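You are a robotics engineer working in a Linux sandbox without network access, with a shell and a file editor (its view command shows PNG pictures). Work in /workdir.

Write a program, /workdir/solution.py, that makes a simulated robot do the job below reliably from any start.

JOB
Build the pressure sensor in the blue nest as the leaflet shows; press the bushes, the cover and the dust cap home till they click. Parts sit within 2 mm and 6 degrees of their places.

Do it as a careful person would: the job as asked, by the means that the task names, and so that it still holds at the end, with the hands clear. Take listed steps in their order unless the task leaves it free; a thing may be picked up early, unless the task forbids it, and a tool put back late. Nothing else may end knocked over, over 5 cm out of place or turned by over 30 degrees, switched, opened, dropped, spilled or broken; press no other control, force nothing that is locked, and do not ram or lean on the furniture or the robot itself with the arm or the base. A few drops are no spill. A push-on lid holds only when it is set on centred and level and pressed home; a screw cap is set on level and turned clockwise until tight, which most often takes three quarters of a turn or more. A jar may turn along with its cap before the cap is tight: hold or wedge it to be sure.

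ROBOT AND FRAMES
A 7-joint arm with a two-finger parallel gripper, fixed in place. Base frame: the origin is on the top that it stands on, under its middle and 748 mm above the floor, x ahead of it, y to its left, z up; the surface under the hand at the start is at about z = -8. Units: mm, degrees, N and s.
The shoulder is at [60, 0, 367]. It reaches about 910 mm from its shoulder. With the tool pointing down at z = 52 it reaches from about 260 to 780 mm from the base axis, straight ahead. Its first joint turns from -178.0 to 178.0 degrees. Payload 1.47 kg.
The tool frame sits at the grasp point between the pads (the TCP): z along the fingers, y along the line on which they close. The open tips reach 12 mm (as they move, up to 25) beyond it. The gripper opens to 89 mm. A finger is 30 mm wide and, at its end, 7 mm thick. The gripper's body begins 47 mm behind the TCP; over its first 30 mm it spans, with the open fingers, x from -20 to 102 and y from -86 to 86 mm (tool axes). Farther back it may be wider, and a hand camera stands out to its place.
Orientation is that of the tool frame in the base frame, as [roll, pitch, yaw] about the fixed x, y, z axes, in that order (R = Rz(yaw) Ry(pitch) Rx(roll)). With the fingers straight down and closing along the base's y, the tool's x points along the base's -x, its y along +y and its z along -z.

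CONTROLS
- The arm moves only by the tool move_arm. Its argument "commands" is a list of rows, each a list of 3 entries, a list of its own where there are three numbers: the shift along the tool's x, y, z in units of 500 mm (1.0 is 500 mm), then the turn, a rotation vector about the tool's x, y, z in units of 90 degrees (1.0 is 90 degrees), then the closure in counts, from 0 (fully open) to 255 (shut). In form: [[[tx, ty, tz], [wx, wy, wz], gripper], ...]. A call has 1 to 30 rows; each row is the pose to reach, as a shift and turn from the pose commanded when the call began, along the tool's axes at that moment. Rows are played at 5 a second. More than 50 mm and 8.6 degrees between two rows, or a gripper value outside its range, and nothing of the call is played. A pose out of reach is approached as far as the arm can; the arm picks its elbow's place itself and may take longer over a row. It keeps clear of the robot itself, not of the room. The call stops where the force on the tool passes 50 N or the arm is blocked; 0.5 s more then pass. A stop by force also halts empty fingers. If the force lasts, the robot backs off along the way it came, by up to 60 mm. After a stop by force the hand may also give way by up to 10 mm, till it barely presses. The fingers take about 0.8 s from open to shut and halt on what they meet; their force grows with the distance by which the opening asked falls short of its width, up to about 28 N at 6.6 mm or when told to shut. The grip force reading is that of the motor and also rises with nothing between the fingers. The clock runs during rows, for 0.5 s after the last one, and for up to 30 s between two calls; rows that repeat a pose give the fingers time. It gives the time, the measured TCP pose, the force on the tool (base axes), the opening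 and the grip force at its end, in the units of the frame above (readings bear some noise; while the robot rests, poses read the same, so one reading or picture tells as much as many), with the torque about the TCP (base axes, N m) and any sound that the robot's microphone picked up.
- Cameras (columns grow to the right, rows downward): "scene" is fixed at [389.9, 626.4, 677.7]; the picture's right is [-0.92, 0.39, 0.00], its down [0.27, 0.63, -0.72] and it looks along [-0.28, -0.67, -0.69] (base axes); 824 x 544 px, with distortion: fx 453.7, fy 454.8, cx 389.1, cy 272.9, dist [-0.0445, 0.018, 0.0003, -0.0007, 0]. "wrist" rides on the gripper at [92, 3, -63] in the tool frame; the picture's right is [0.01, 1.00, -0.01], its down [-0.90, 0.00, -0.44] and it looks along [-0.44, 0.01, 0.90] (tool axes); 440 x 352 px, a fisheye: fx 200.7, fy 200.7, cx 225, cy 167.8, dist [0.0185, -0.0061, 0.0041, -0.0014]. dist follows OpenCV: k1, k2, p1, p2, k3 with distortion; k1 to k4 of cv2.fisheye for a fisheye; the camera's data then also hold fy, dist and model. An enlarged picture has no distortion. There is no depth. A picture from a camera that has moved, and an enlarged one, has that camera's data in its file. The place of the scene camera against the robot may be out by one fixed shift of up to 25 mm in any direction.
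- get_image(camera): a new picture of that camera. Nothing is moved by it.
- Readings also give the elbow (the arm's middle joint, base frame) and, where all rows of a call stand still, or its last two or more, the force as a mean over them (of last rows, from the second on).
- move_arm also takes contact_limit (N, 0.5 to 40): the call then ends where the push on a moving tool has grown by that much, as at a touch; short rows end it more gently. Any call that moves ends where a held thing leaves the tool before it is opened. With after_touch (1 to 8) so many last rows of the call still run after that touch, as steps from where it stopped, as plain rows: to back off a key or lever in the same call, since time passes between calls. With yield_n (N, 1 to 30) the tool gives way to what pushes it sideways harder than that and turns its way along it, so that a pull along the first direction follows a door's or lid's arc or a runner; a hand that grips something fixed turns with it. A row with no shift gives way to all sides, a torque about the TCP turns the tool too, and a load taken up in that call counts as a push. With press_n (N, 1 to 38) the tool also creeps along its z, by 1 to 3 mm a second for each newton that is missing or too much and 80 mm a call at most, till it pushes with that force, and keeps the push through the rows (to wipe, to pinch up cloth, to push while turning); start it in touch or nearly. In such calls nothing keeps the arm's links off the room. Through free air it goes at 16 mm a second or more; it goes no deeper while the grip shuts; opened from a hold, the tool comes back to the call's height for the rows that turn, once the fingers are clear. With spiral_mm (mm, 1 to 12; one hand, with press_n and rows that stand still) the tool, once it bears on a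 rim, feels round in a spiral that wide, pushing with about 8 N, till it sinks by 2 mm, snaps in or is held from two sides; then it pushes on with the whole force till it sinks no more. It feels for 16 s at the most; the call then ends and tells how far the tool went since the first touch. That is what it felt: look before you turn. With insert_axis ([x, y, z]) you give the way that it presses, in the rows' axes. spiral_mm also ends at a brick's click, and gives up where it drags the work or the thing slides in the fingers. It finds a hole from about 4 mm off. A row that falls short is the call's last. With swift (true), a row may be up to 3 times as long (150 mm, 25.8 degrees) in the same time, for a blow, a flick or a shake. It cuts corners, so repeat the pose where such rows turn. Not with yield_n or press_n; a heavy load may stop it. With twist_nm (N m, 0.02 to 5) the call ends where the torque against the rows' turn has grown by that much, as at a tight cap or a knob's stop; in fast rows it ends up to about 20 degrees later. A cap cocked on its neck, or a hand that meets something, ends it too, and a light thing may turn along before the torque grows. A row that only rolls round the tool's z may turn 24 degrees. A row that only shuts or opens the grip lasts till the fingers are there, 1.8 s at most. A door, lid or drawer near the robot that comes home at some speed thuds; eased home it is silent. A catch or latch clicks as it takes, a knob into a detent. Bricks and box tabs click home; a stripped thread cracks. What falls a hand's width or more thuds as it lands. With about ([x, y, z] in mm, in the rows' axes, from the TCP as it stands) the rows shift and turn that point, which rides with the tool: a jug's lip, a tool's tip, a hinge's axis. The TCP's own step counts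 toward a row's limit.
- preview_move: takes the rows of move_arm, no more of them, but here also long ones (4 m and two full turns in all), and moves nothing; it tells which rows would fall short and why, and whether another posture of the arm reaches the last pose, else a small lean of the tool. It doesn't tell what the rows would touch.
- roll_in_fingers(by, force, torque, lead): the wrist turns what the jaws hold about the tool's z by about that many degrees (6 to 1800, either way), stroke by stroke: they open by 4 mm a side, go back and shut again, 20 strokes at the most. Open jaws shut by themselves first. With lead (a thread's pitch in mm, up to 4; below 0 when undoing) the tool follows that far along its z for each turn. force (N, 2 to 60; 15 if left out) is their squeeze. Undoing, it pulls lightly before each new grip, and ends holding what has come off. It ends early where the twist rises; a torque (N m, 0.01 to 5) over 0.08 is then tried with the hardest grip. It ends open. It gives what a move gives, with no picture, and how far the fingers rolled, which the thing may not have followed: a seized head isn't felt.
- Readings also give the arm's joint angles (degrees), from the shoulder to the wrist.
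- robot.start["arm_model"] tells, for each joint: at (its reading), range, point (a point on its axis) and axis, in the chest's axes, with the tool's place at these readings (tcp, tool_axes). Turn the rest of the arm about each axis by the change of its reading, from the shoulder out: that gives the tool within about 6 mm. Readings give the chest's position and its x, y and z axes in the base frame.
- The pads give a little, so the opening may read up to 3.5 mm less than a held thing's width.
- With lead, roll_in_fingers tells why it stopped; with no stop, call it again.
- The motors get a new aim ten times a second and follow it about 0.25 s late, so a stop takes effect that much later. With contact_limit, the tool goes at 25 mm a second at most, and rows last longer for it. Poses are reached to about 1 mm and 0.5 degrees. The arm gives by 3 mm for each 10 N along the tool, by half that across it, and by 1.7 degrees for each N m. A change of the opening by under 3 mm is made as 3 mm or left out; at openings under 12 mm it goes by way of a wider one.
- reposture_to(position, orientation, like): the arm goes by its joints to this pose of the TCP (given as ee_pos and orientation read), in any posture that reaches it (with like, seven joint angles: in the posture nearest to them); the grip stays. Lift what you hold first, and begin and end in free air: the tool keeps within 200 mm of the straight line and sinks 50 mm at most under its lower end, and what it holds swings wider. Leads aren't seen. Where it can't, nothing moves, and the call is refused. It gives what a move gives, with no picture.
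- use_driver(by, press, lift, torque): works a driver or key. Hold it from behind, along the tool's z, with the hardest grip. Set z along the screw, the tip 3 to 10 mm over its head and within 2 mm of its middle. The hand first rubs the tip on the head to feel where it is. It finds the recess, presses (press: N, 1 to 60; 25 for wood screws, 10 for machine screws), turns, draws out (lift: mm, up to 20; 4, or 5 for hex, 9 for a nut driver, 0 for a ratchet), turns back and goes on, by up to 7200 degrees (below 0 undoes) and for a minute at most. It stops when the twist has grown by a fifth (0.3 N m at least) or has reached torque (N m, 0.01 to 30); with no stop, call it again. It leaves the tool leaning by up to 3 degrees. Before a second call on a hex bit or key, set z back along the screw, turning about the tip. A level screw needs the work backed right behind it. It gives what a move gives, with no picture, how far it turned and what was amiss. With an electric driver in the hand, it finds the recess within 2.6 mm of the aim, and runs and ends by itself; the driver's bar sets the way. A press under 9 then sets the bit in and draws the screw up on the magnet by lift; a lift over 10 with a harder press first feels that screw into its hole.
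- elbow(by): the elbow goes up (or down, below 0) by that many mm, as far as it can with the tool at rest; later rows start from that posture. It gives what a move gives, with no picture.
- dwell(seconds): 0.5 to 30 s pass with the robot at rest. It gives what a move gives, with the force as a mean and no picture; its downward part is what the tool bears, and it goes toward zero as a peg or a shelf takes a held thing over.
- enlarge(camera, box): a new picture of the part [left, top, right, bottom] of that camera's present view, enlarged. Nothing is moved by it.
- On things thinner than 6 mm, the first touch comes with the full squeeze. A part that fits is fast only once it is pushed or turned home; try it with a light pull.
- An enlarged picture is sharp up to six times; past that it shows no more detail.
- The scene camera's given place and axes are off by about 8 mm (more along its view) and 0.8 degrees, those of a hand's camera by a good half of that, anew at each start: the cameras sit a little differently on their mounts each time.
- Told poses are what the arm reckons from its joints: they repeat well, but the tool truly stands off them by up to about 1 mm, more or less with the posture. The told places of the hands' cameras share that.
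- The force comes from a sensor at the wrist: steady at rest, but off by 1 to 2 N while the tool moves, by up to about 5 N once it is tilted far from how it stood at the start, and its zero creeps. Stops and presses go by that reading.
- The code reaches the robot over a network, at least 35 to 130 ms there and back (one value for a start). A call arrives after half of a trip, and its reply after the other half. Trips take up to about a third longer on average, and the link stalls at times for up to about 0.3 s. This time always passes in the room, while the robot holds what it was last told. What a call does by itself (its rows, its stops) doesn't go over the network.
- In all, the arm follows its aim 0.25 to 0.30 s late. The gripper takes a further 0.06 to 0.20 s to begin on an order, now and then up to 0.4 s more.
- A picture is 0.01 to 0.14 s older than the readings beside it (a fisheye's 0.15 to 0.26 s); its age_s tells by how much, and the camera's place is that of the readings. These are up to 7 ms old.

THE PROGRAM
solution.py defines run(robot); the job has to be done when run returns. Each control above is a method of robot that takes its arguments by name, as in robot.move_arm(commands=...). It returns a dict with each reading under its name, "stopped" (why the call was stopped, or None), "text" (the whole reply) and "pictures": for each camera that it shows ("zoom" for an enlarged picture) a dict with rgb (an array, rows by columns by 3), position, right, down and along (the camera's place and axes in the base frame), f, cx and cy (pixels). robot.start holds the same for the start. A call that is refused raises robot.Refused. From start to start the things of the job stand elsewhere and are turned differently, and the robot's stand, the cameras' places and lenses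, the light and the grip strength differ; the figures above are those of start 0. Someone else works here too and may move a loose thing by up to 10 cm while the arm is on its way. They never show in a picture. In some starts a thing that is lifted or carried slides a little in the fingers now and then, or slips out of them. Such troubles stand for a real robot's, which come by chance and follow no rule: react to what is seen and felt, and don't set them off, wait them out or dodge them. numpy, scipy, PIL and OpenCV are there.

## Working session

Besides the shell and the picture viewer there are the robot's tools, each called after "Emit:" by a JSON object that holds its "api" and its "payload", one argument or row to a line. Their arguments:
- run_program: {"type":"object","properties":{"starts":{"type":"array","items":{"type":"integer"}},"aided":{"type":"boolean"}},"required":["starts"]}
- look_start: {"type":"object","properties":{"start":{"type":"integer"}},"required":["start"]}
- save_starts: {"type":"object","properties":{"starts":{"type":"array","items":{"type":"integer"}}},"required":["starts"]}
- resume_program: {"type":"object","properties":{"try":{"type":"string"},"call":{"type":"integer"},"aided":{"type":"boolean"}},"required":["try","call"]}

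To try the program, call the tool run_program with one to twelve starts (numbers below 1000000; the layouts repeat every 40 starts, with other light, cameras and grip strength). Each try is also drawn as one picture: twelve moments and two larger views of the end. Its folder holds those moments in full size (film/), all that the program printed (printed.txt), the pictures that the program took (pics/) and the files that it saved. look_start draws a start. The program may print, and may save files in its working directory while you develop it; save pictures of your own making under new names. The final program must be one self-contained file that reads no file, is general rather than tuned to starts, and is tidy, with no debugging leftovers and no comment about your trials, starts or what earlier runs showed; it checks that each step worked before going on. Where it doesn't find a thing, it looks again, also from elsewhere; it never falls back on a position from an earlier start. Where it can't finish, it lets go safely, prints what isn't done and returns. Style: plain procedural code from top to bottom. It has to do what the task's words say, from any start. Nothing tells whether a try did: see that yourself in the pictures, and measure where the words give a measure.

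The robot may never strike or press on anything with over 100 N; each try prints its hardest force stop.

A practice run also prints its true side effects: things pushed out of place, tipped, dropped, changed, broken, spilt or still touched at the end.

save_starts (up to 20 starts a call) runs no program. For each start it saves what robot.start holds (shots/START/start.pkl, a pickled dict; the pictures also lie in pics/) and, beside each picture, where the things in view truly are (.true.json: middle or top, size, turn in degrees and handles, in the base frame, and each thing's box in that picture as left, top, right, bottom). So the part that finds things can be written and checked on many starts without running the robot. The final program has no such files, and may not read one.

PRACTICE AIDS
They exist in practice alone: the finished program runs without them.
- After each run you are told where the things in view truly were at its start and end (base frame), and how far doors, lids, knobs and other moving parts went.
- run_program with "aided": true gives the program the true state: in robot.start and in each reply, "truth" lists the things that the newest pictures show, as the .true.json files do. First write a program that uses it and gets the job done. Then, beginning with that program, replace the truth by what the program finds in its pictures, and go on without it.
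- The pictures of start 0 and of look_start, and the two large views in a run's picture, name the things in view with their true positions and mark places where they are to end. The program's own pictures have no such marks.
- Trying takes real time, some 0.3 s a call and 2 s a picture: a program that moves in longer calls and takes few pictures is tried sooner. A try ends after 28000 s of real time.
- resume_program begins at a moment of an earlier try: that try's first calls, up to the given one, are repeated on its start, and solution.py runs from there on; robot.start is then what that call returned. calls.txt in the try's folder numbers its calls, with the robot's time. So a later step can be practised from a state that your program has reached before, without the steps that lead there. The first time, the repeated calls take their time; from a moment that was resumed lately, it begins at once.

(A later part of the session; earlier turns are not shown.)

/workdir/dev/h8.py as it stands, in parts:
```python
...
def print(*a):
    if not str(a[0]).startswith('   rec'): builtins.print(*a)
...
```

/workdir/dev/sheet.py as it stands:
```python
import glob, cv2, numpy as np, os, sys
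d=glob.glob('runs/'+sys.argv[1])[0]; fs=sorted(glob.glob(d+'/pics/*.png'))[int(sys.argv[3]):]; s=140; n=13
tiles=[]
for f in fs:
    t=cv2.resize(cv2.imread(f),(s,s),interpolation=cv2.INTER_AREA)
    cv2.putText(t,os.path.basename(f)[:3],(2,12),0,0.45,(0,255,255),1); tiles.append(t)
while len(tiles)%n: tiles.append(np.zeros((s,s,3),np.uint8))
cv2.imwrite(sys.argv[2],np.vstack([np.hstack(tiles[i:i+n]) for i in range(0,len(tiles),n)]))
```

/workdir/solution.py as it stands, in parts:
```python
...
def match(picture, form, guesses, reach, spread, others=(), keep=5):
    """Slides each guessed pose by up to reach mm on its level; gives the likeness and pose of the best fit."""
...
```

View /workdir/view/a.png

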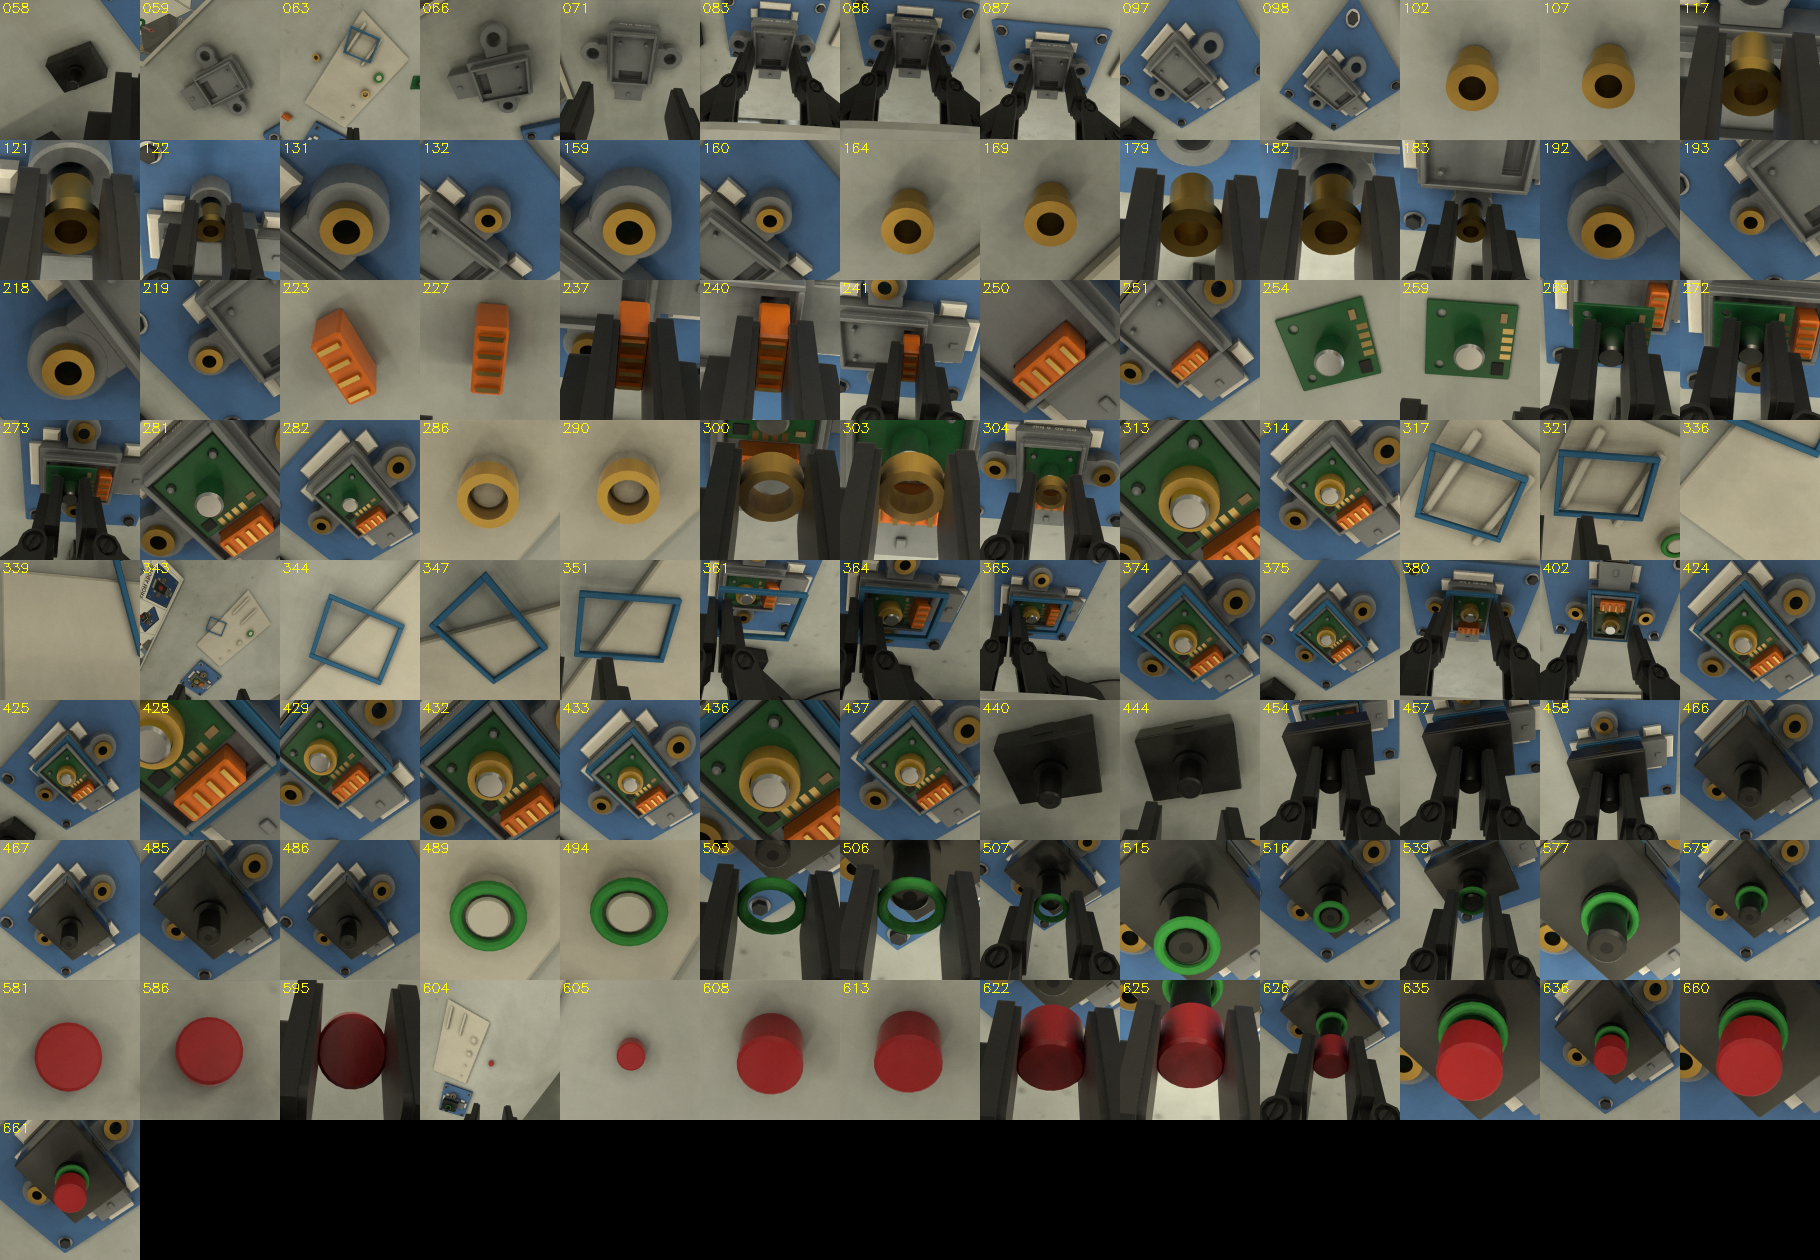

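View /workdir/view/b.png

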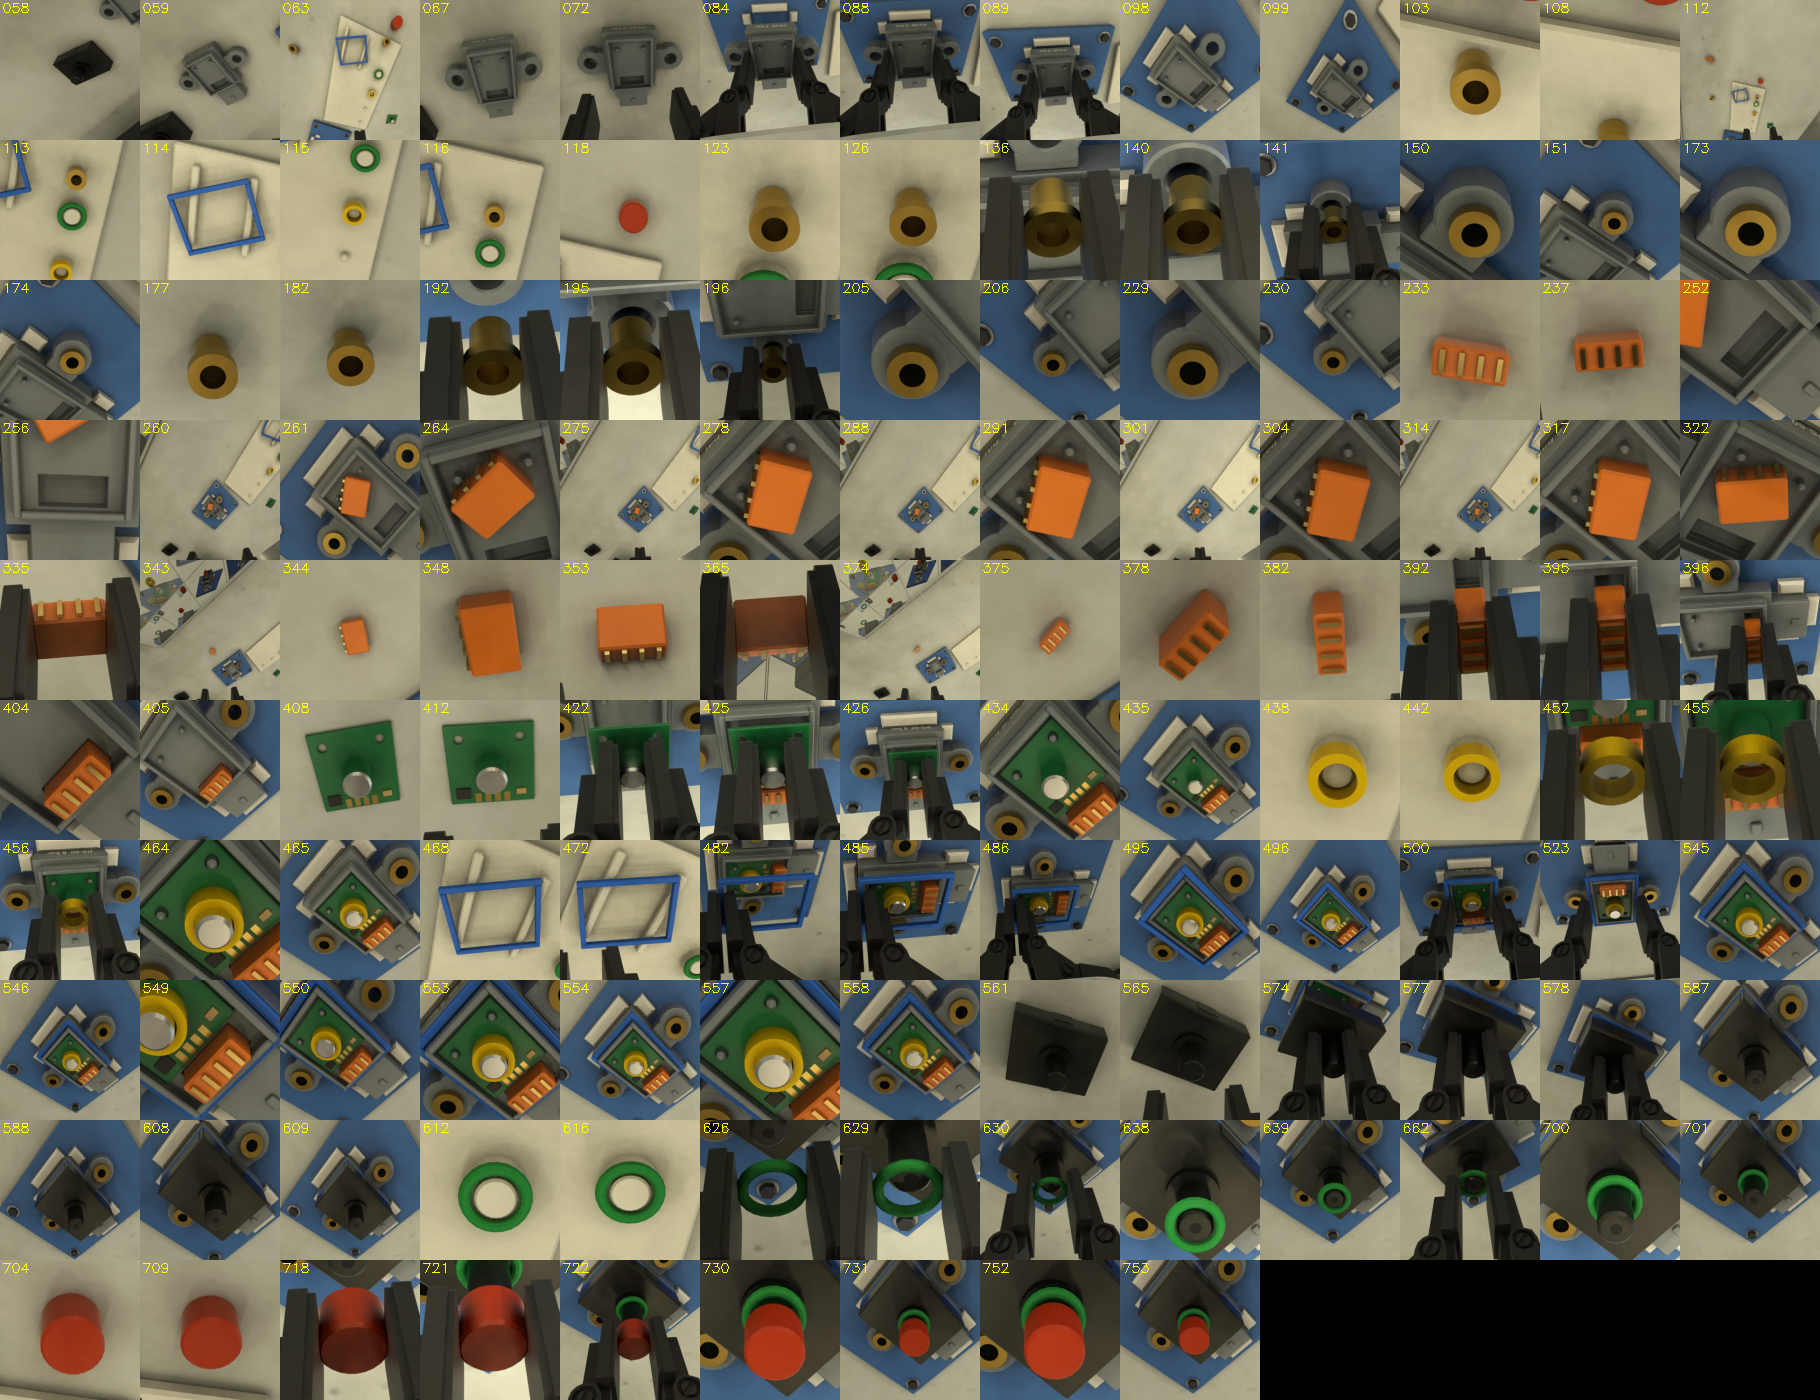

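View /workdir/view/c.png

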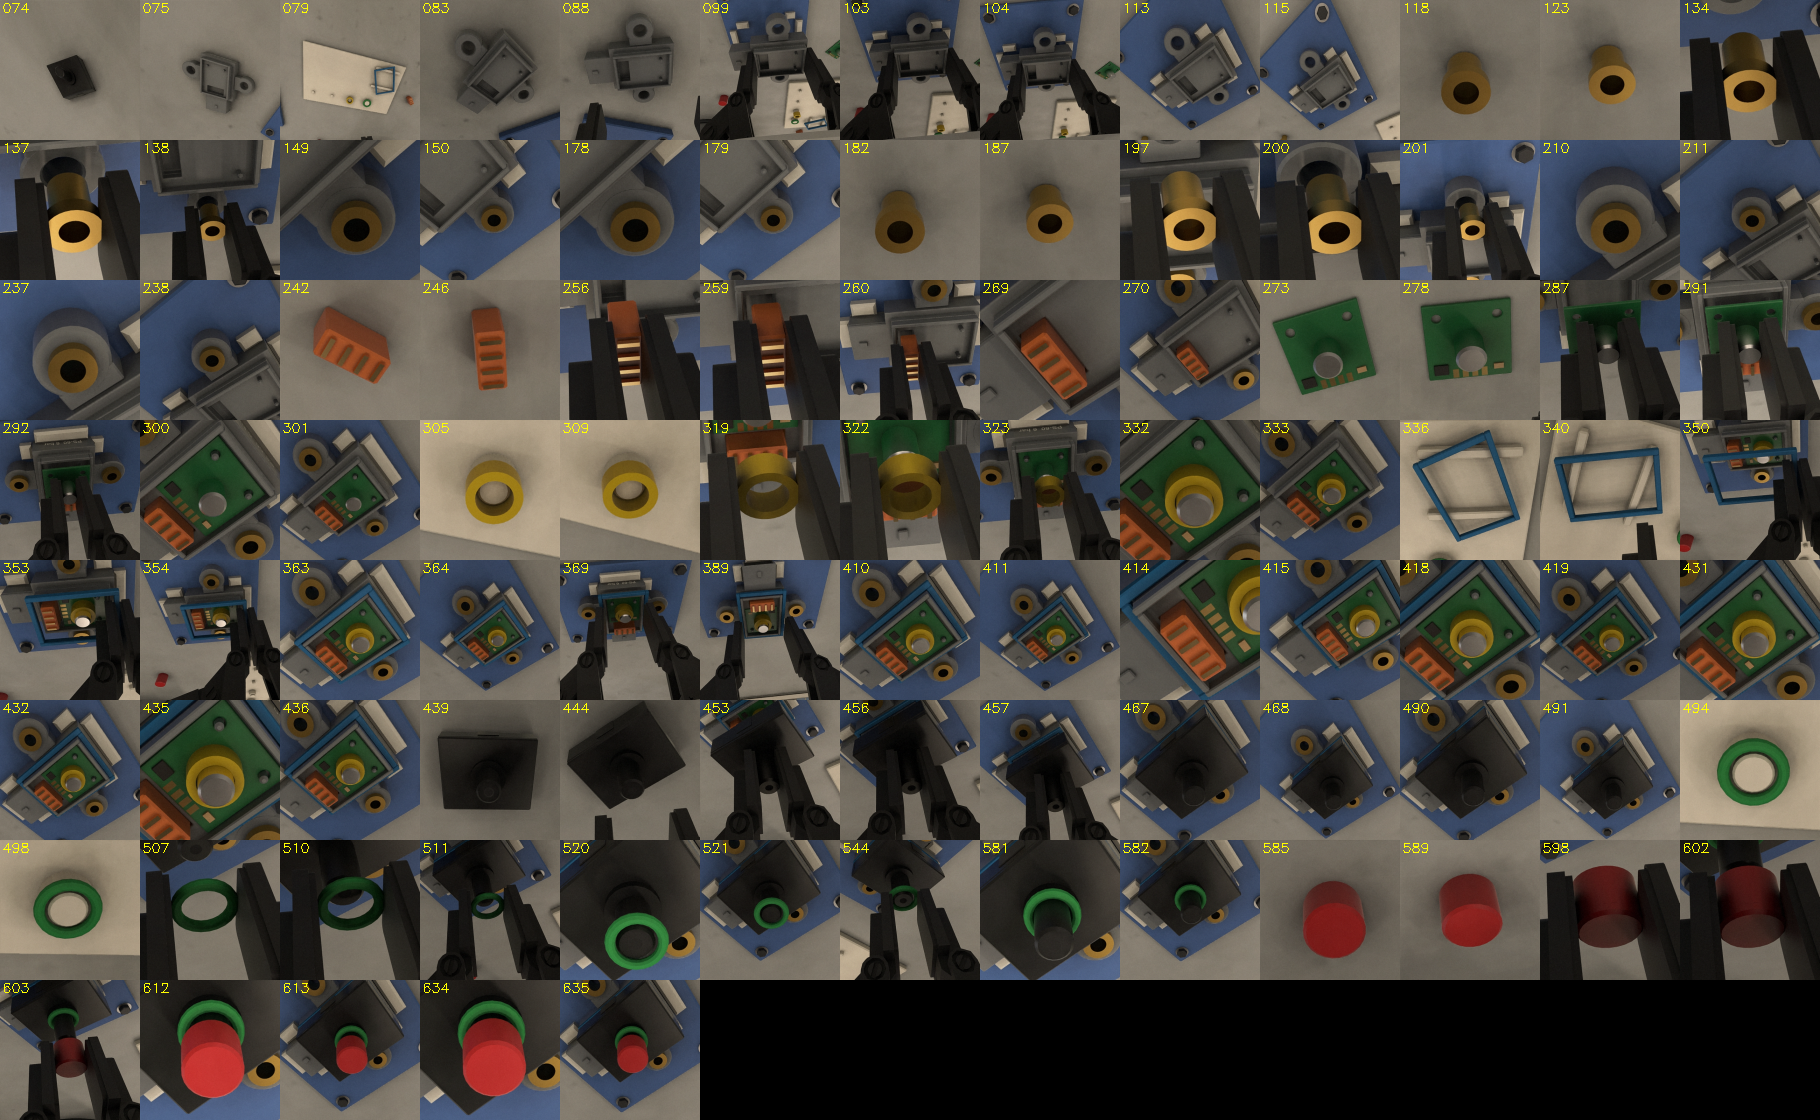

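```bash
cd /workdir && sed -i 's/s=140; n=13/s=100; n=19/' dev/sheet.py && for s in 3050 3056 3060 3078; do python3 dev/sheet.py 085_start$s view/t$s.png 10; done; for s in 3067 3074; do python3 dev/sheet.py 085_start$s view/t$s.png 22; done; python3 -c "
import cv2,numpy as np
r=lambda s:cv2.imread('view/t%d.png'%s)
g=np.full((10,1900,3),255,np.uint8)
cv2.imwrite('view/a.png',np.vstack([r(3050),g,r(3056)]));cv2.imwrite('view/b.png',np.vstack([r(3060),g,r(3078)]))"; awk '{d=$2-p; p=$2; if(NR>118&&NR<145) print $0, d}' runs/085_start3063/calls.txt; cmp solution.py runs/085_start3063/solution.py && echo same
```

```text
119 193.1 s move_arm 1.8
120 194.4 s move_arm 1.3
121 195.7 s move_arm 1.3
122 196.9 s move_arm 1.2
123 198.2 s move_arm 1.3
124 199.4 s move_arm 1.2
125 200.7 s move_arm 1.3
126 202.0 s move_arm 1.3
127 203.2 s move_arm 1.2
128 204.5 s move_arm 1.3
129 205.9 s move_arm 1.4
130 207.2 s move_arm 1.3
131 208.4 s move_arm 1.2
132 209.7 s move_arm 1.3
133 211.0 s move_arm 1.3
134 212.2 s move_arm 1.2
135 214.7 s move_arm 2.5
136 216.4 s move_arm 1.7
137 217.4 s move_arm 1
138 218.9 s reposture_to 1.5
139 219.8 s move_arm 0.9
140 219.9 s enlarge 0.1
141 221.2 s enlarge 1.3
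142 223.5 s reposture_to 2.3
143 224.4 s move_arm 0.9
144 224.5 s enlarge 0.1
same
```

View /workdir/view/a.png

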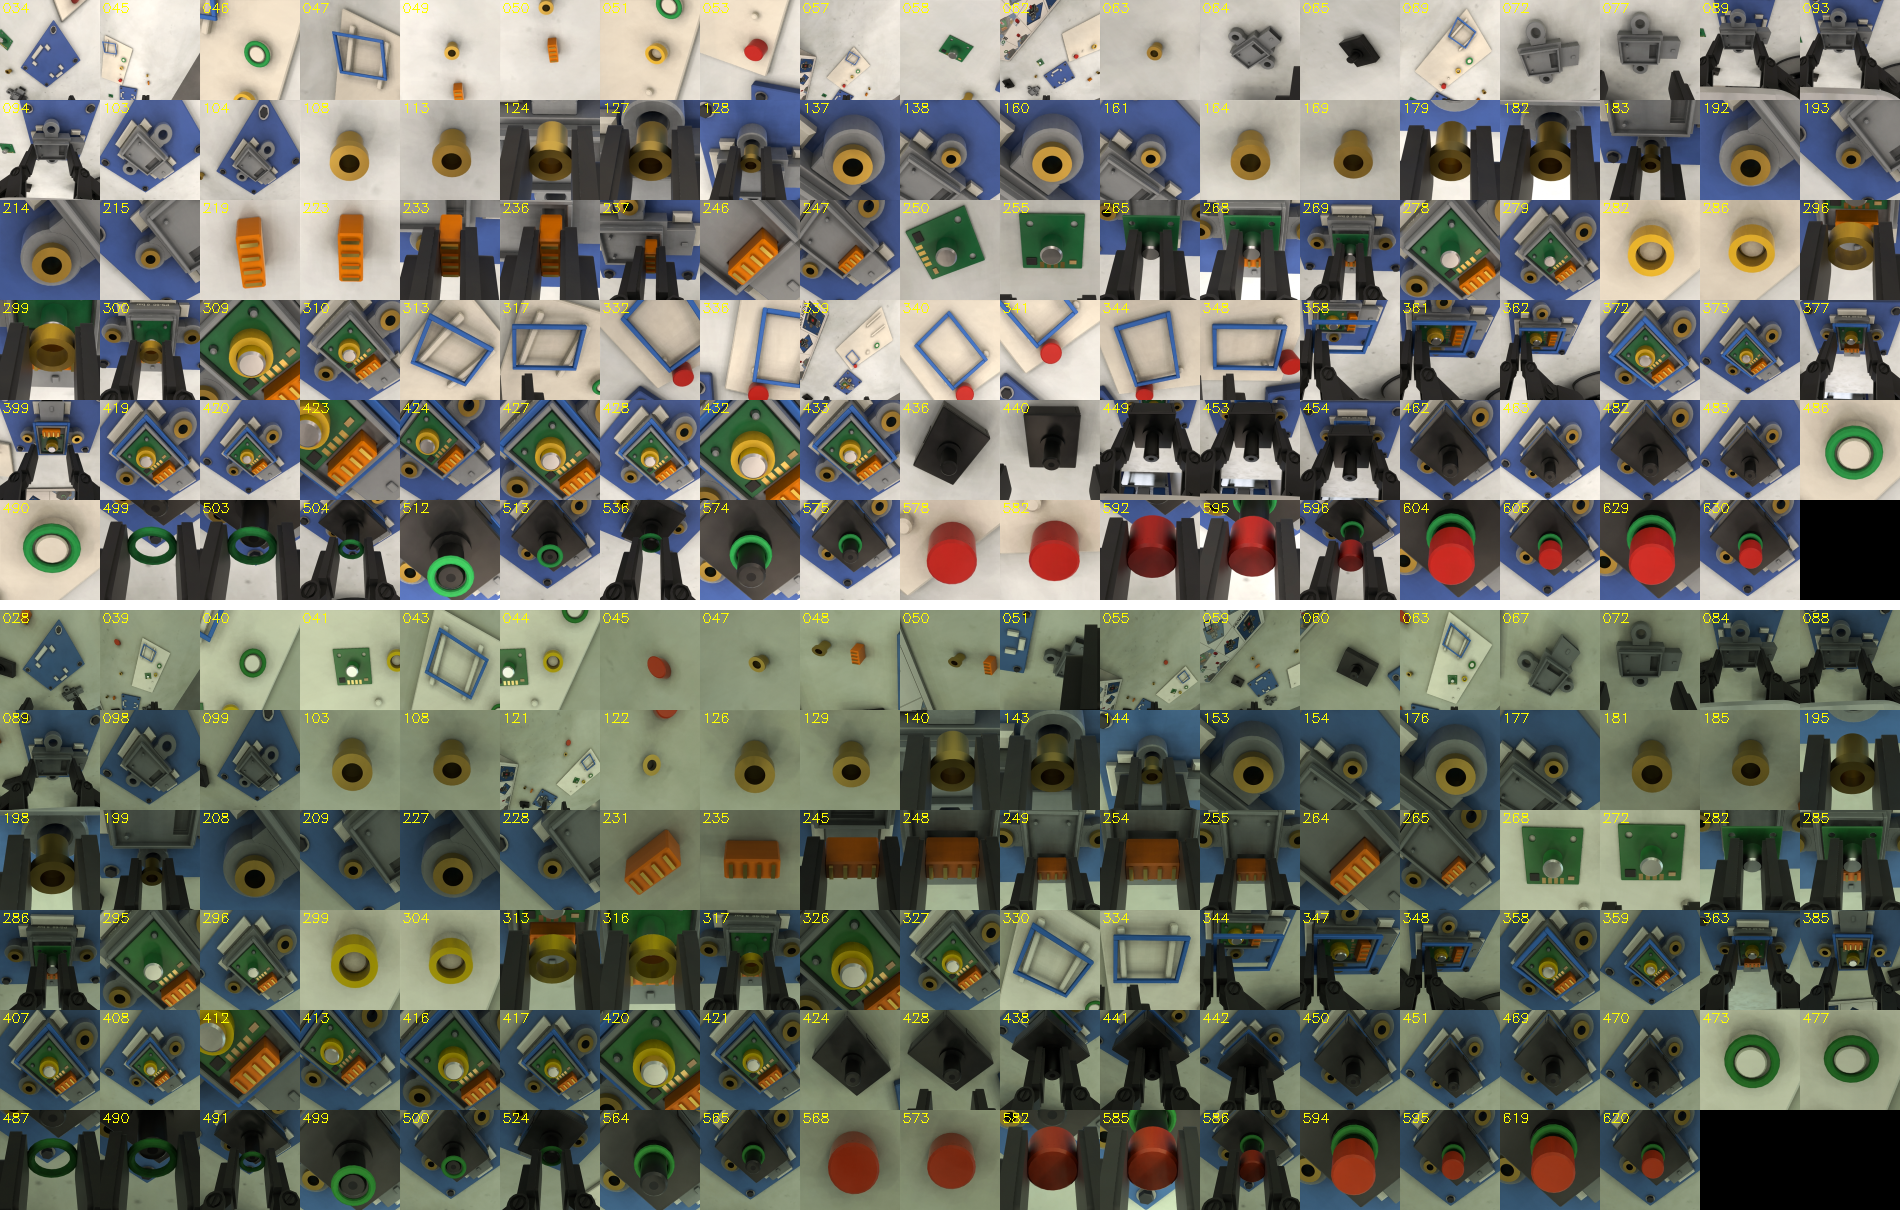

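View /workdir/view/b.png

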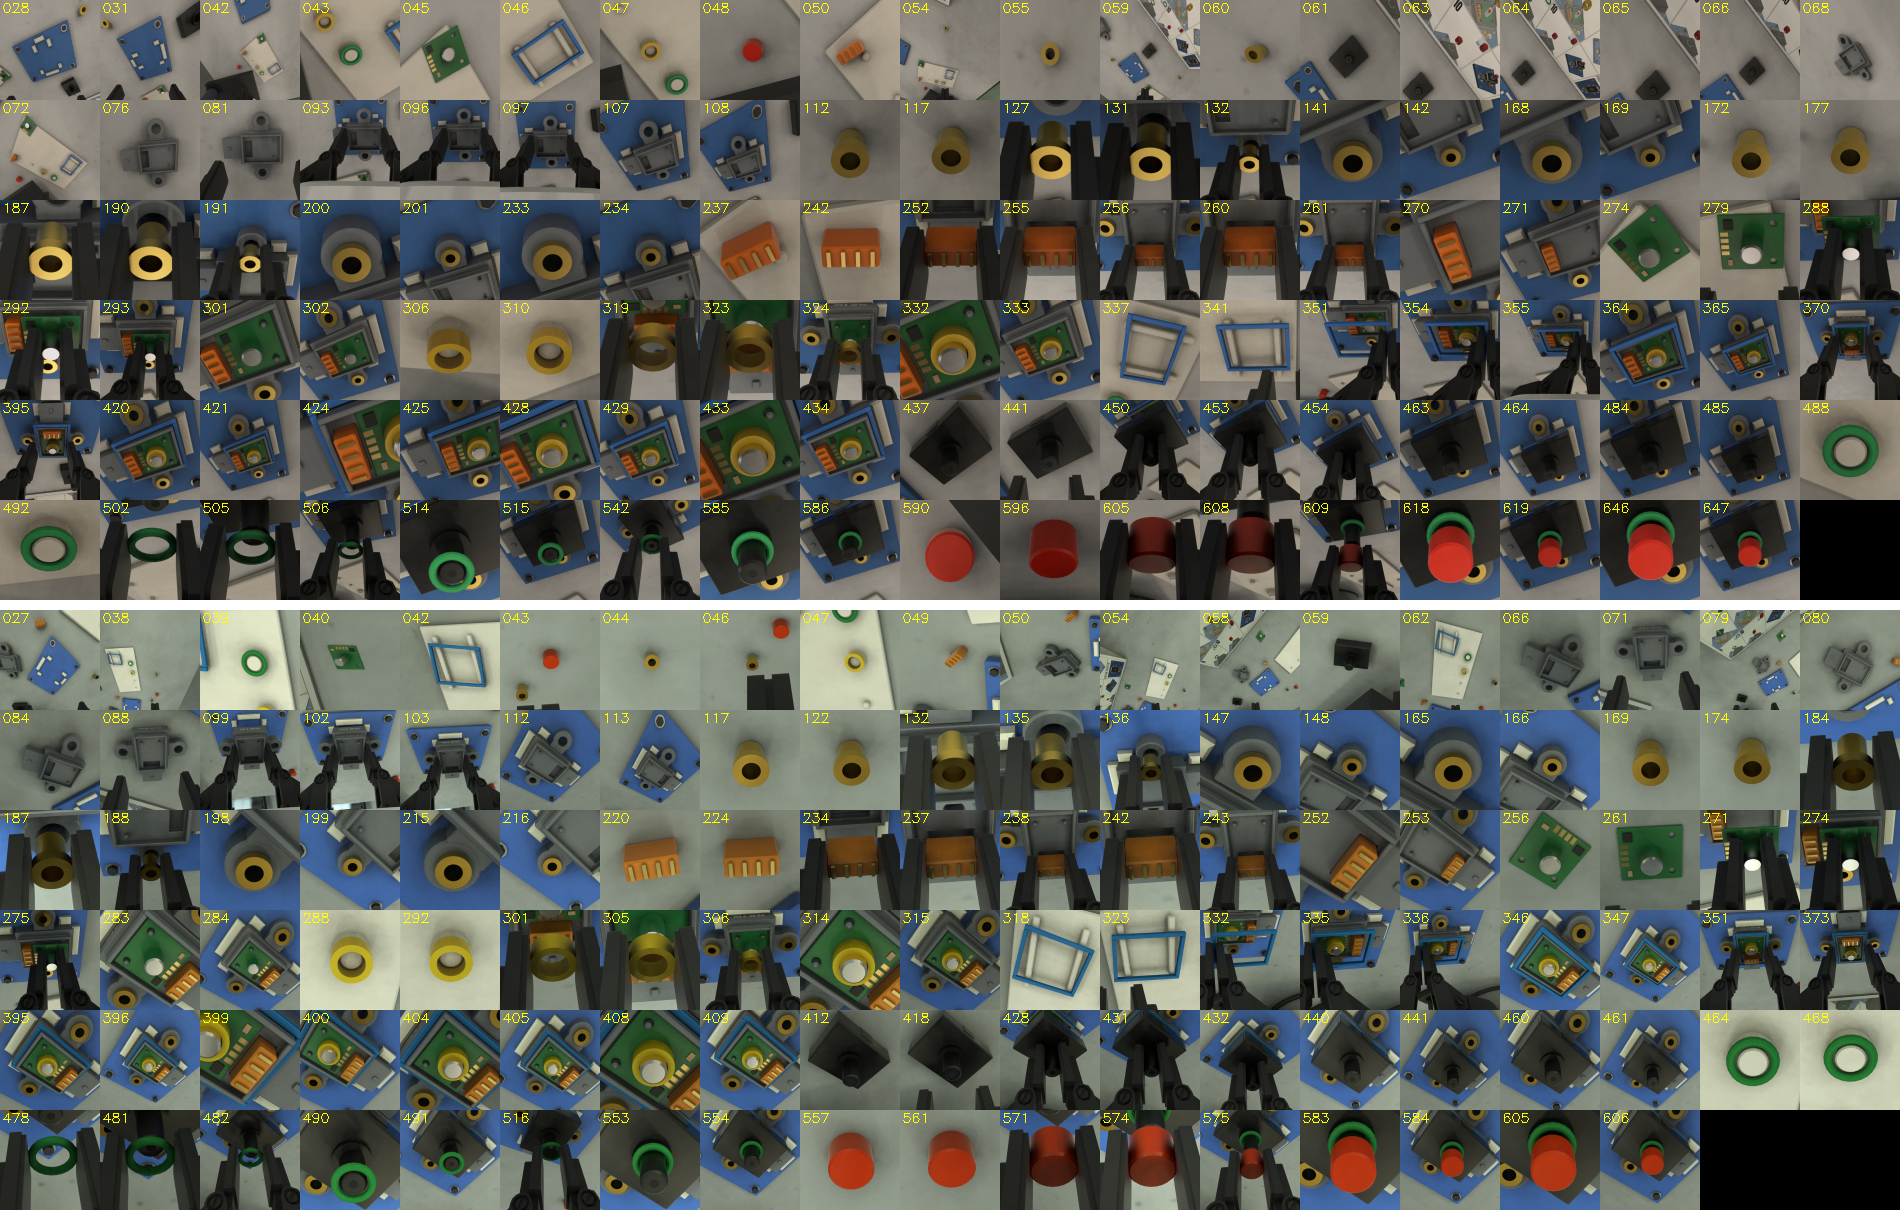

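```bash
cd /workdir && python3 - <<'EOF'
import ast,re
s=open('solution.py').read(); t=ast.parse(s)
names=[n.name for n in t.body if isinstance(n,ast.FunctionDef)]+[x.id for n in t.body if isinstance(n,ast.Assign) for g in n.targets for x in ast.walk(g) if isinstance(x,ast.Name)]
print('unused',[n for n in names if len(re.findall(r'\b'+n+r'\b',s))<2 and n!='run'])
print([l for l in s.splitlines() if re.match(r'\s*(import|from) \w+( import|$| as)',l)])
EOF
grep -n -i "trial\|debug\|truth\|earlier run\|start [0-9]\|TODO\|print(" solution.py; cmp solution.py runs/085_start3078/solution.py && echo "identical to the tested file"
```

```text
unused []
['import functools', 'import itertools', 'import cv2', 'import numpy as np']
1658:                print("The " + name + " looks home and bore the full push, but no click was heard.")
1723:        print("Not done: %s. Still to be fitted: %s." % (trouble, ", ".join(left)))
1725:        print("The sensor is built.")
identical to the tested file
```

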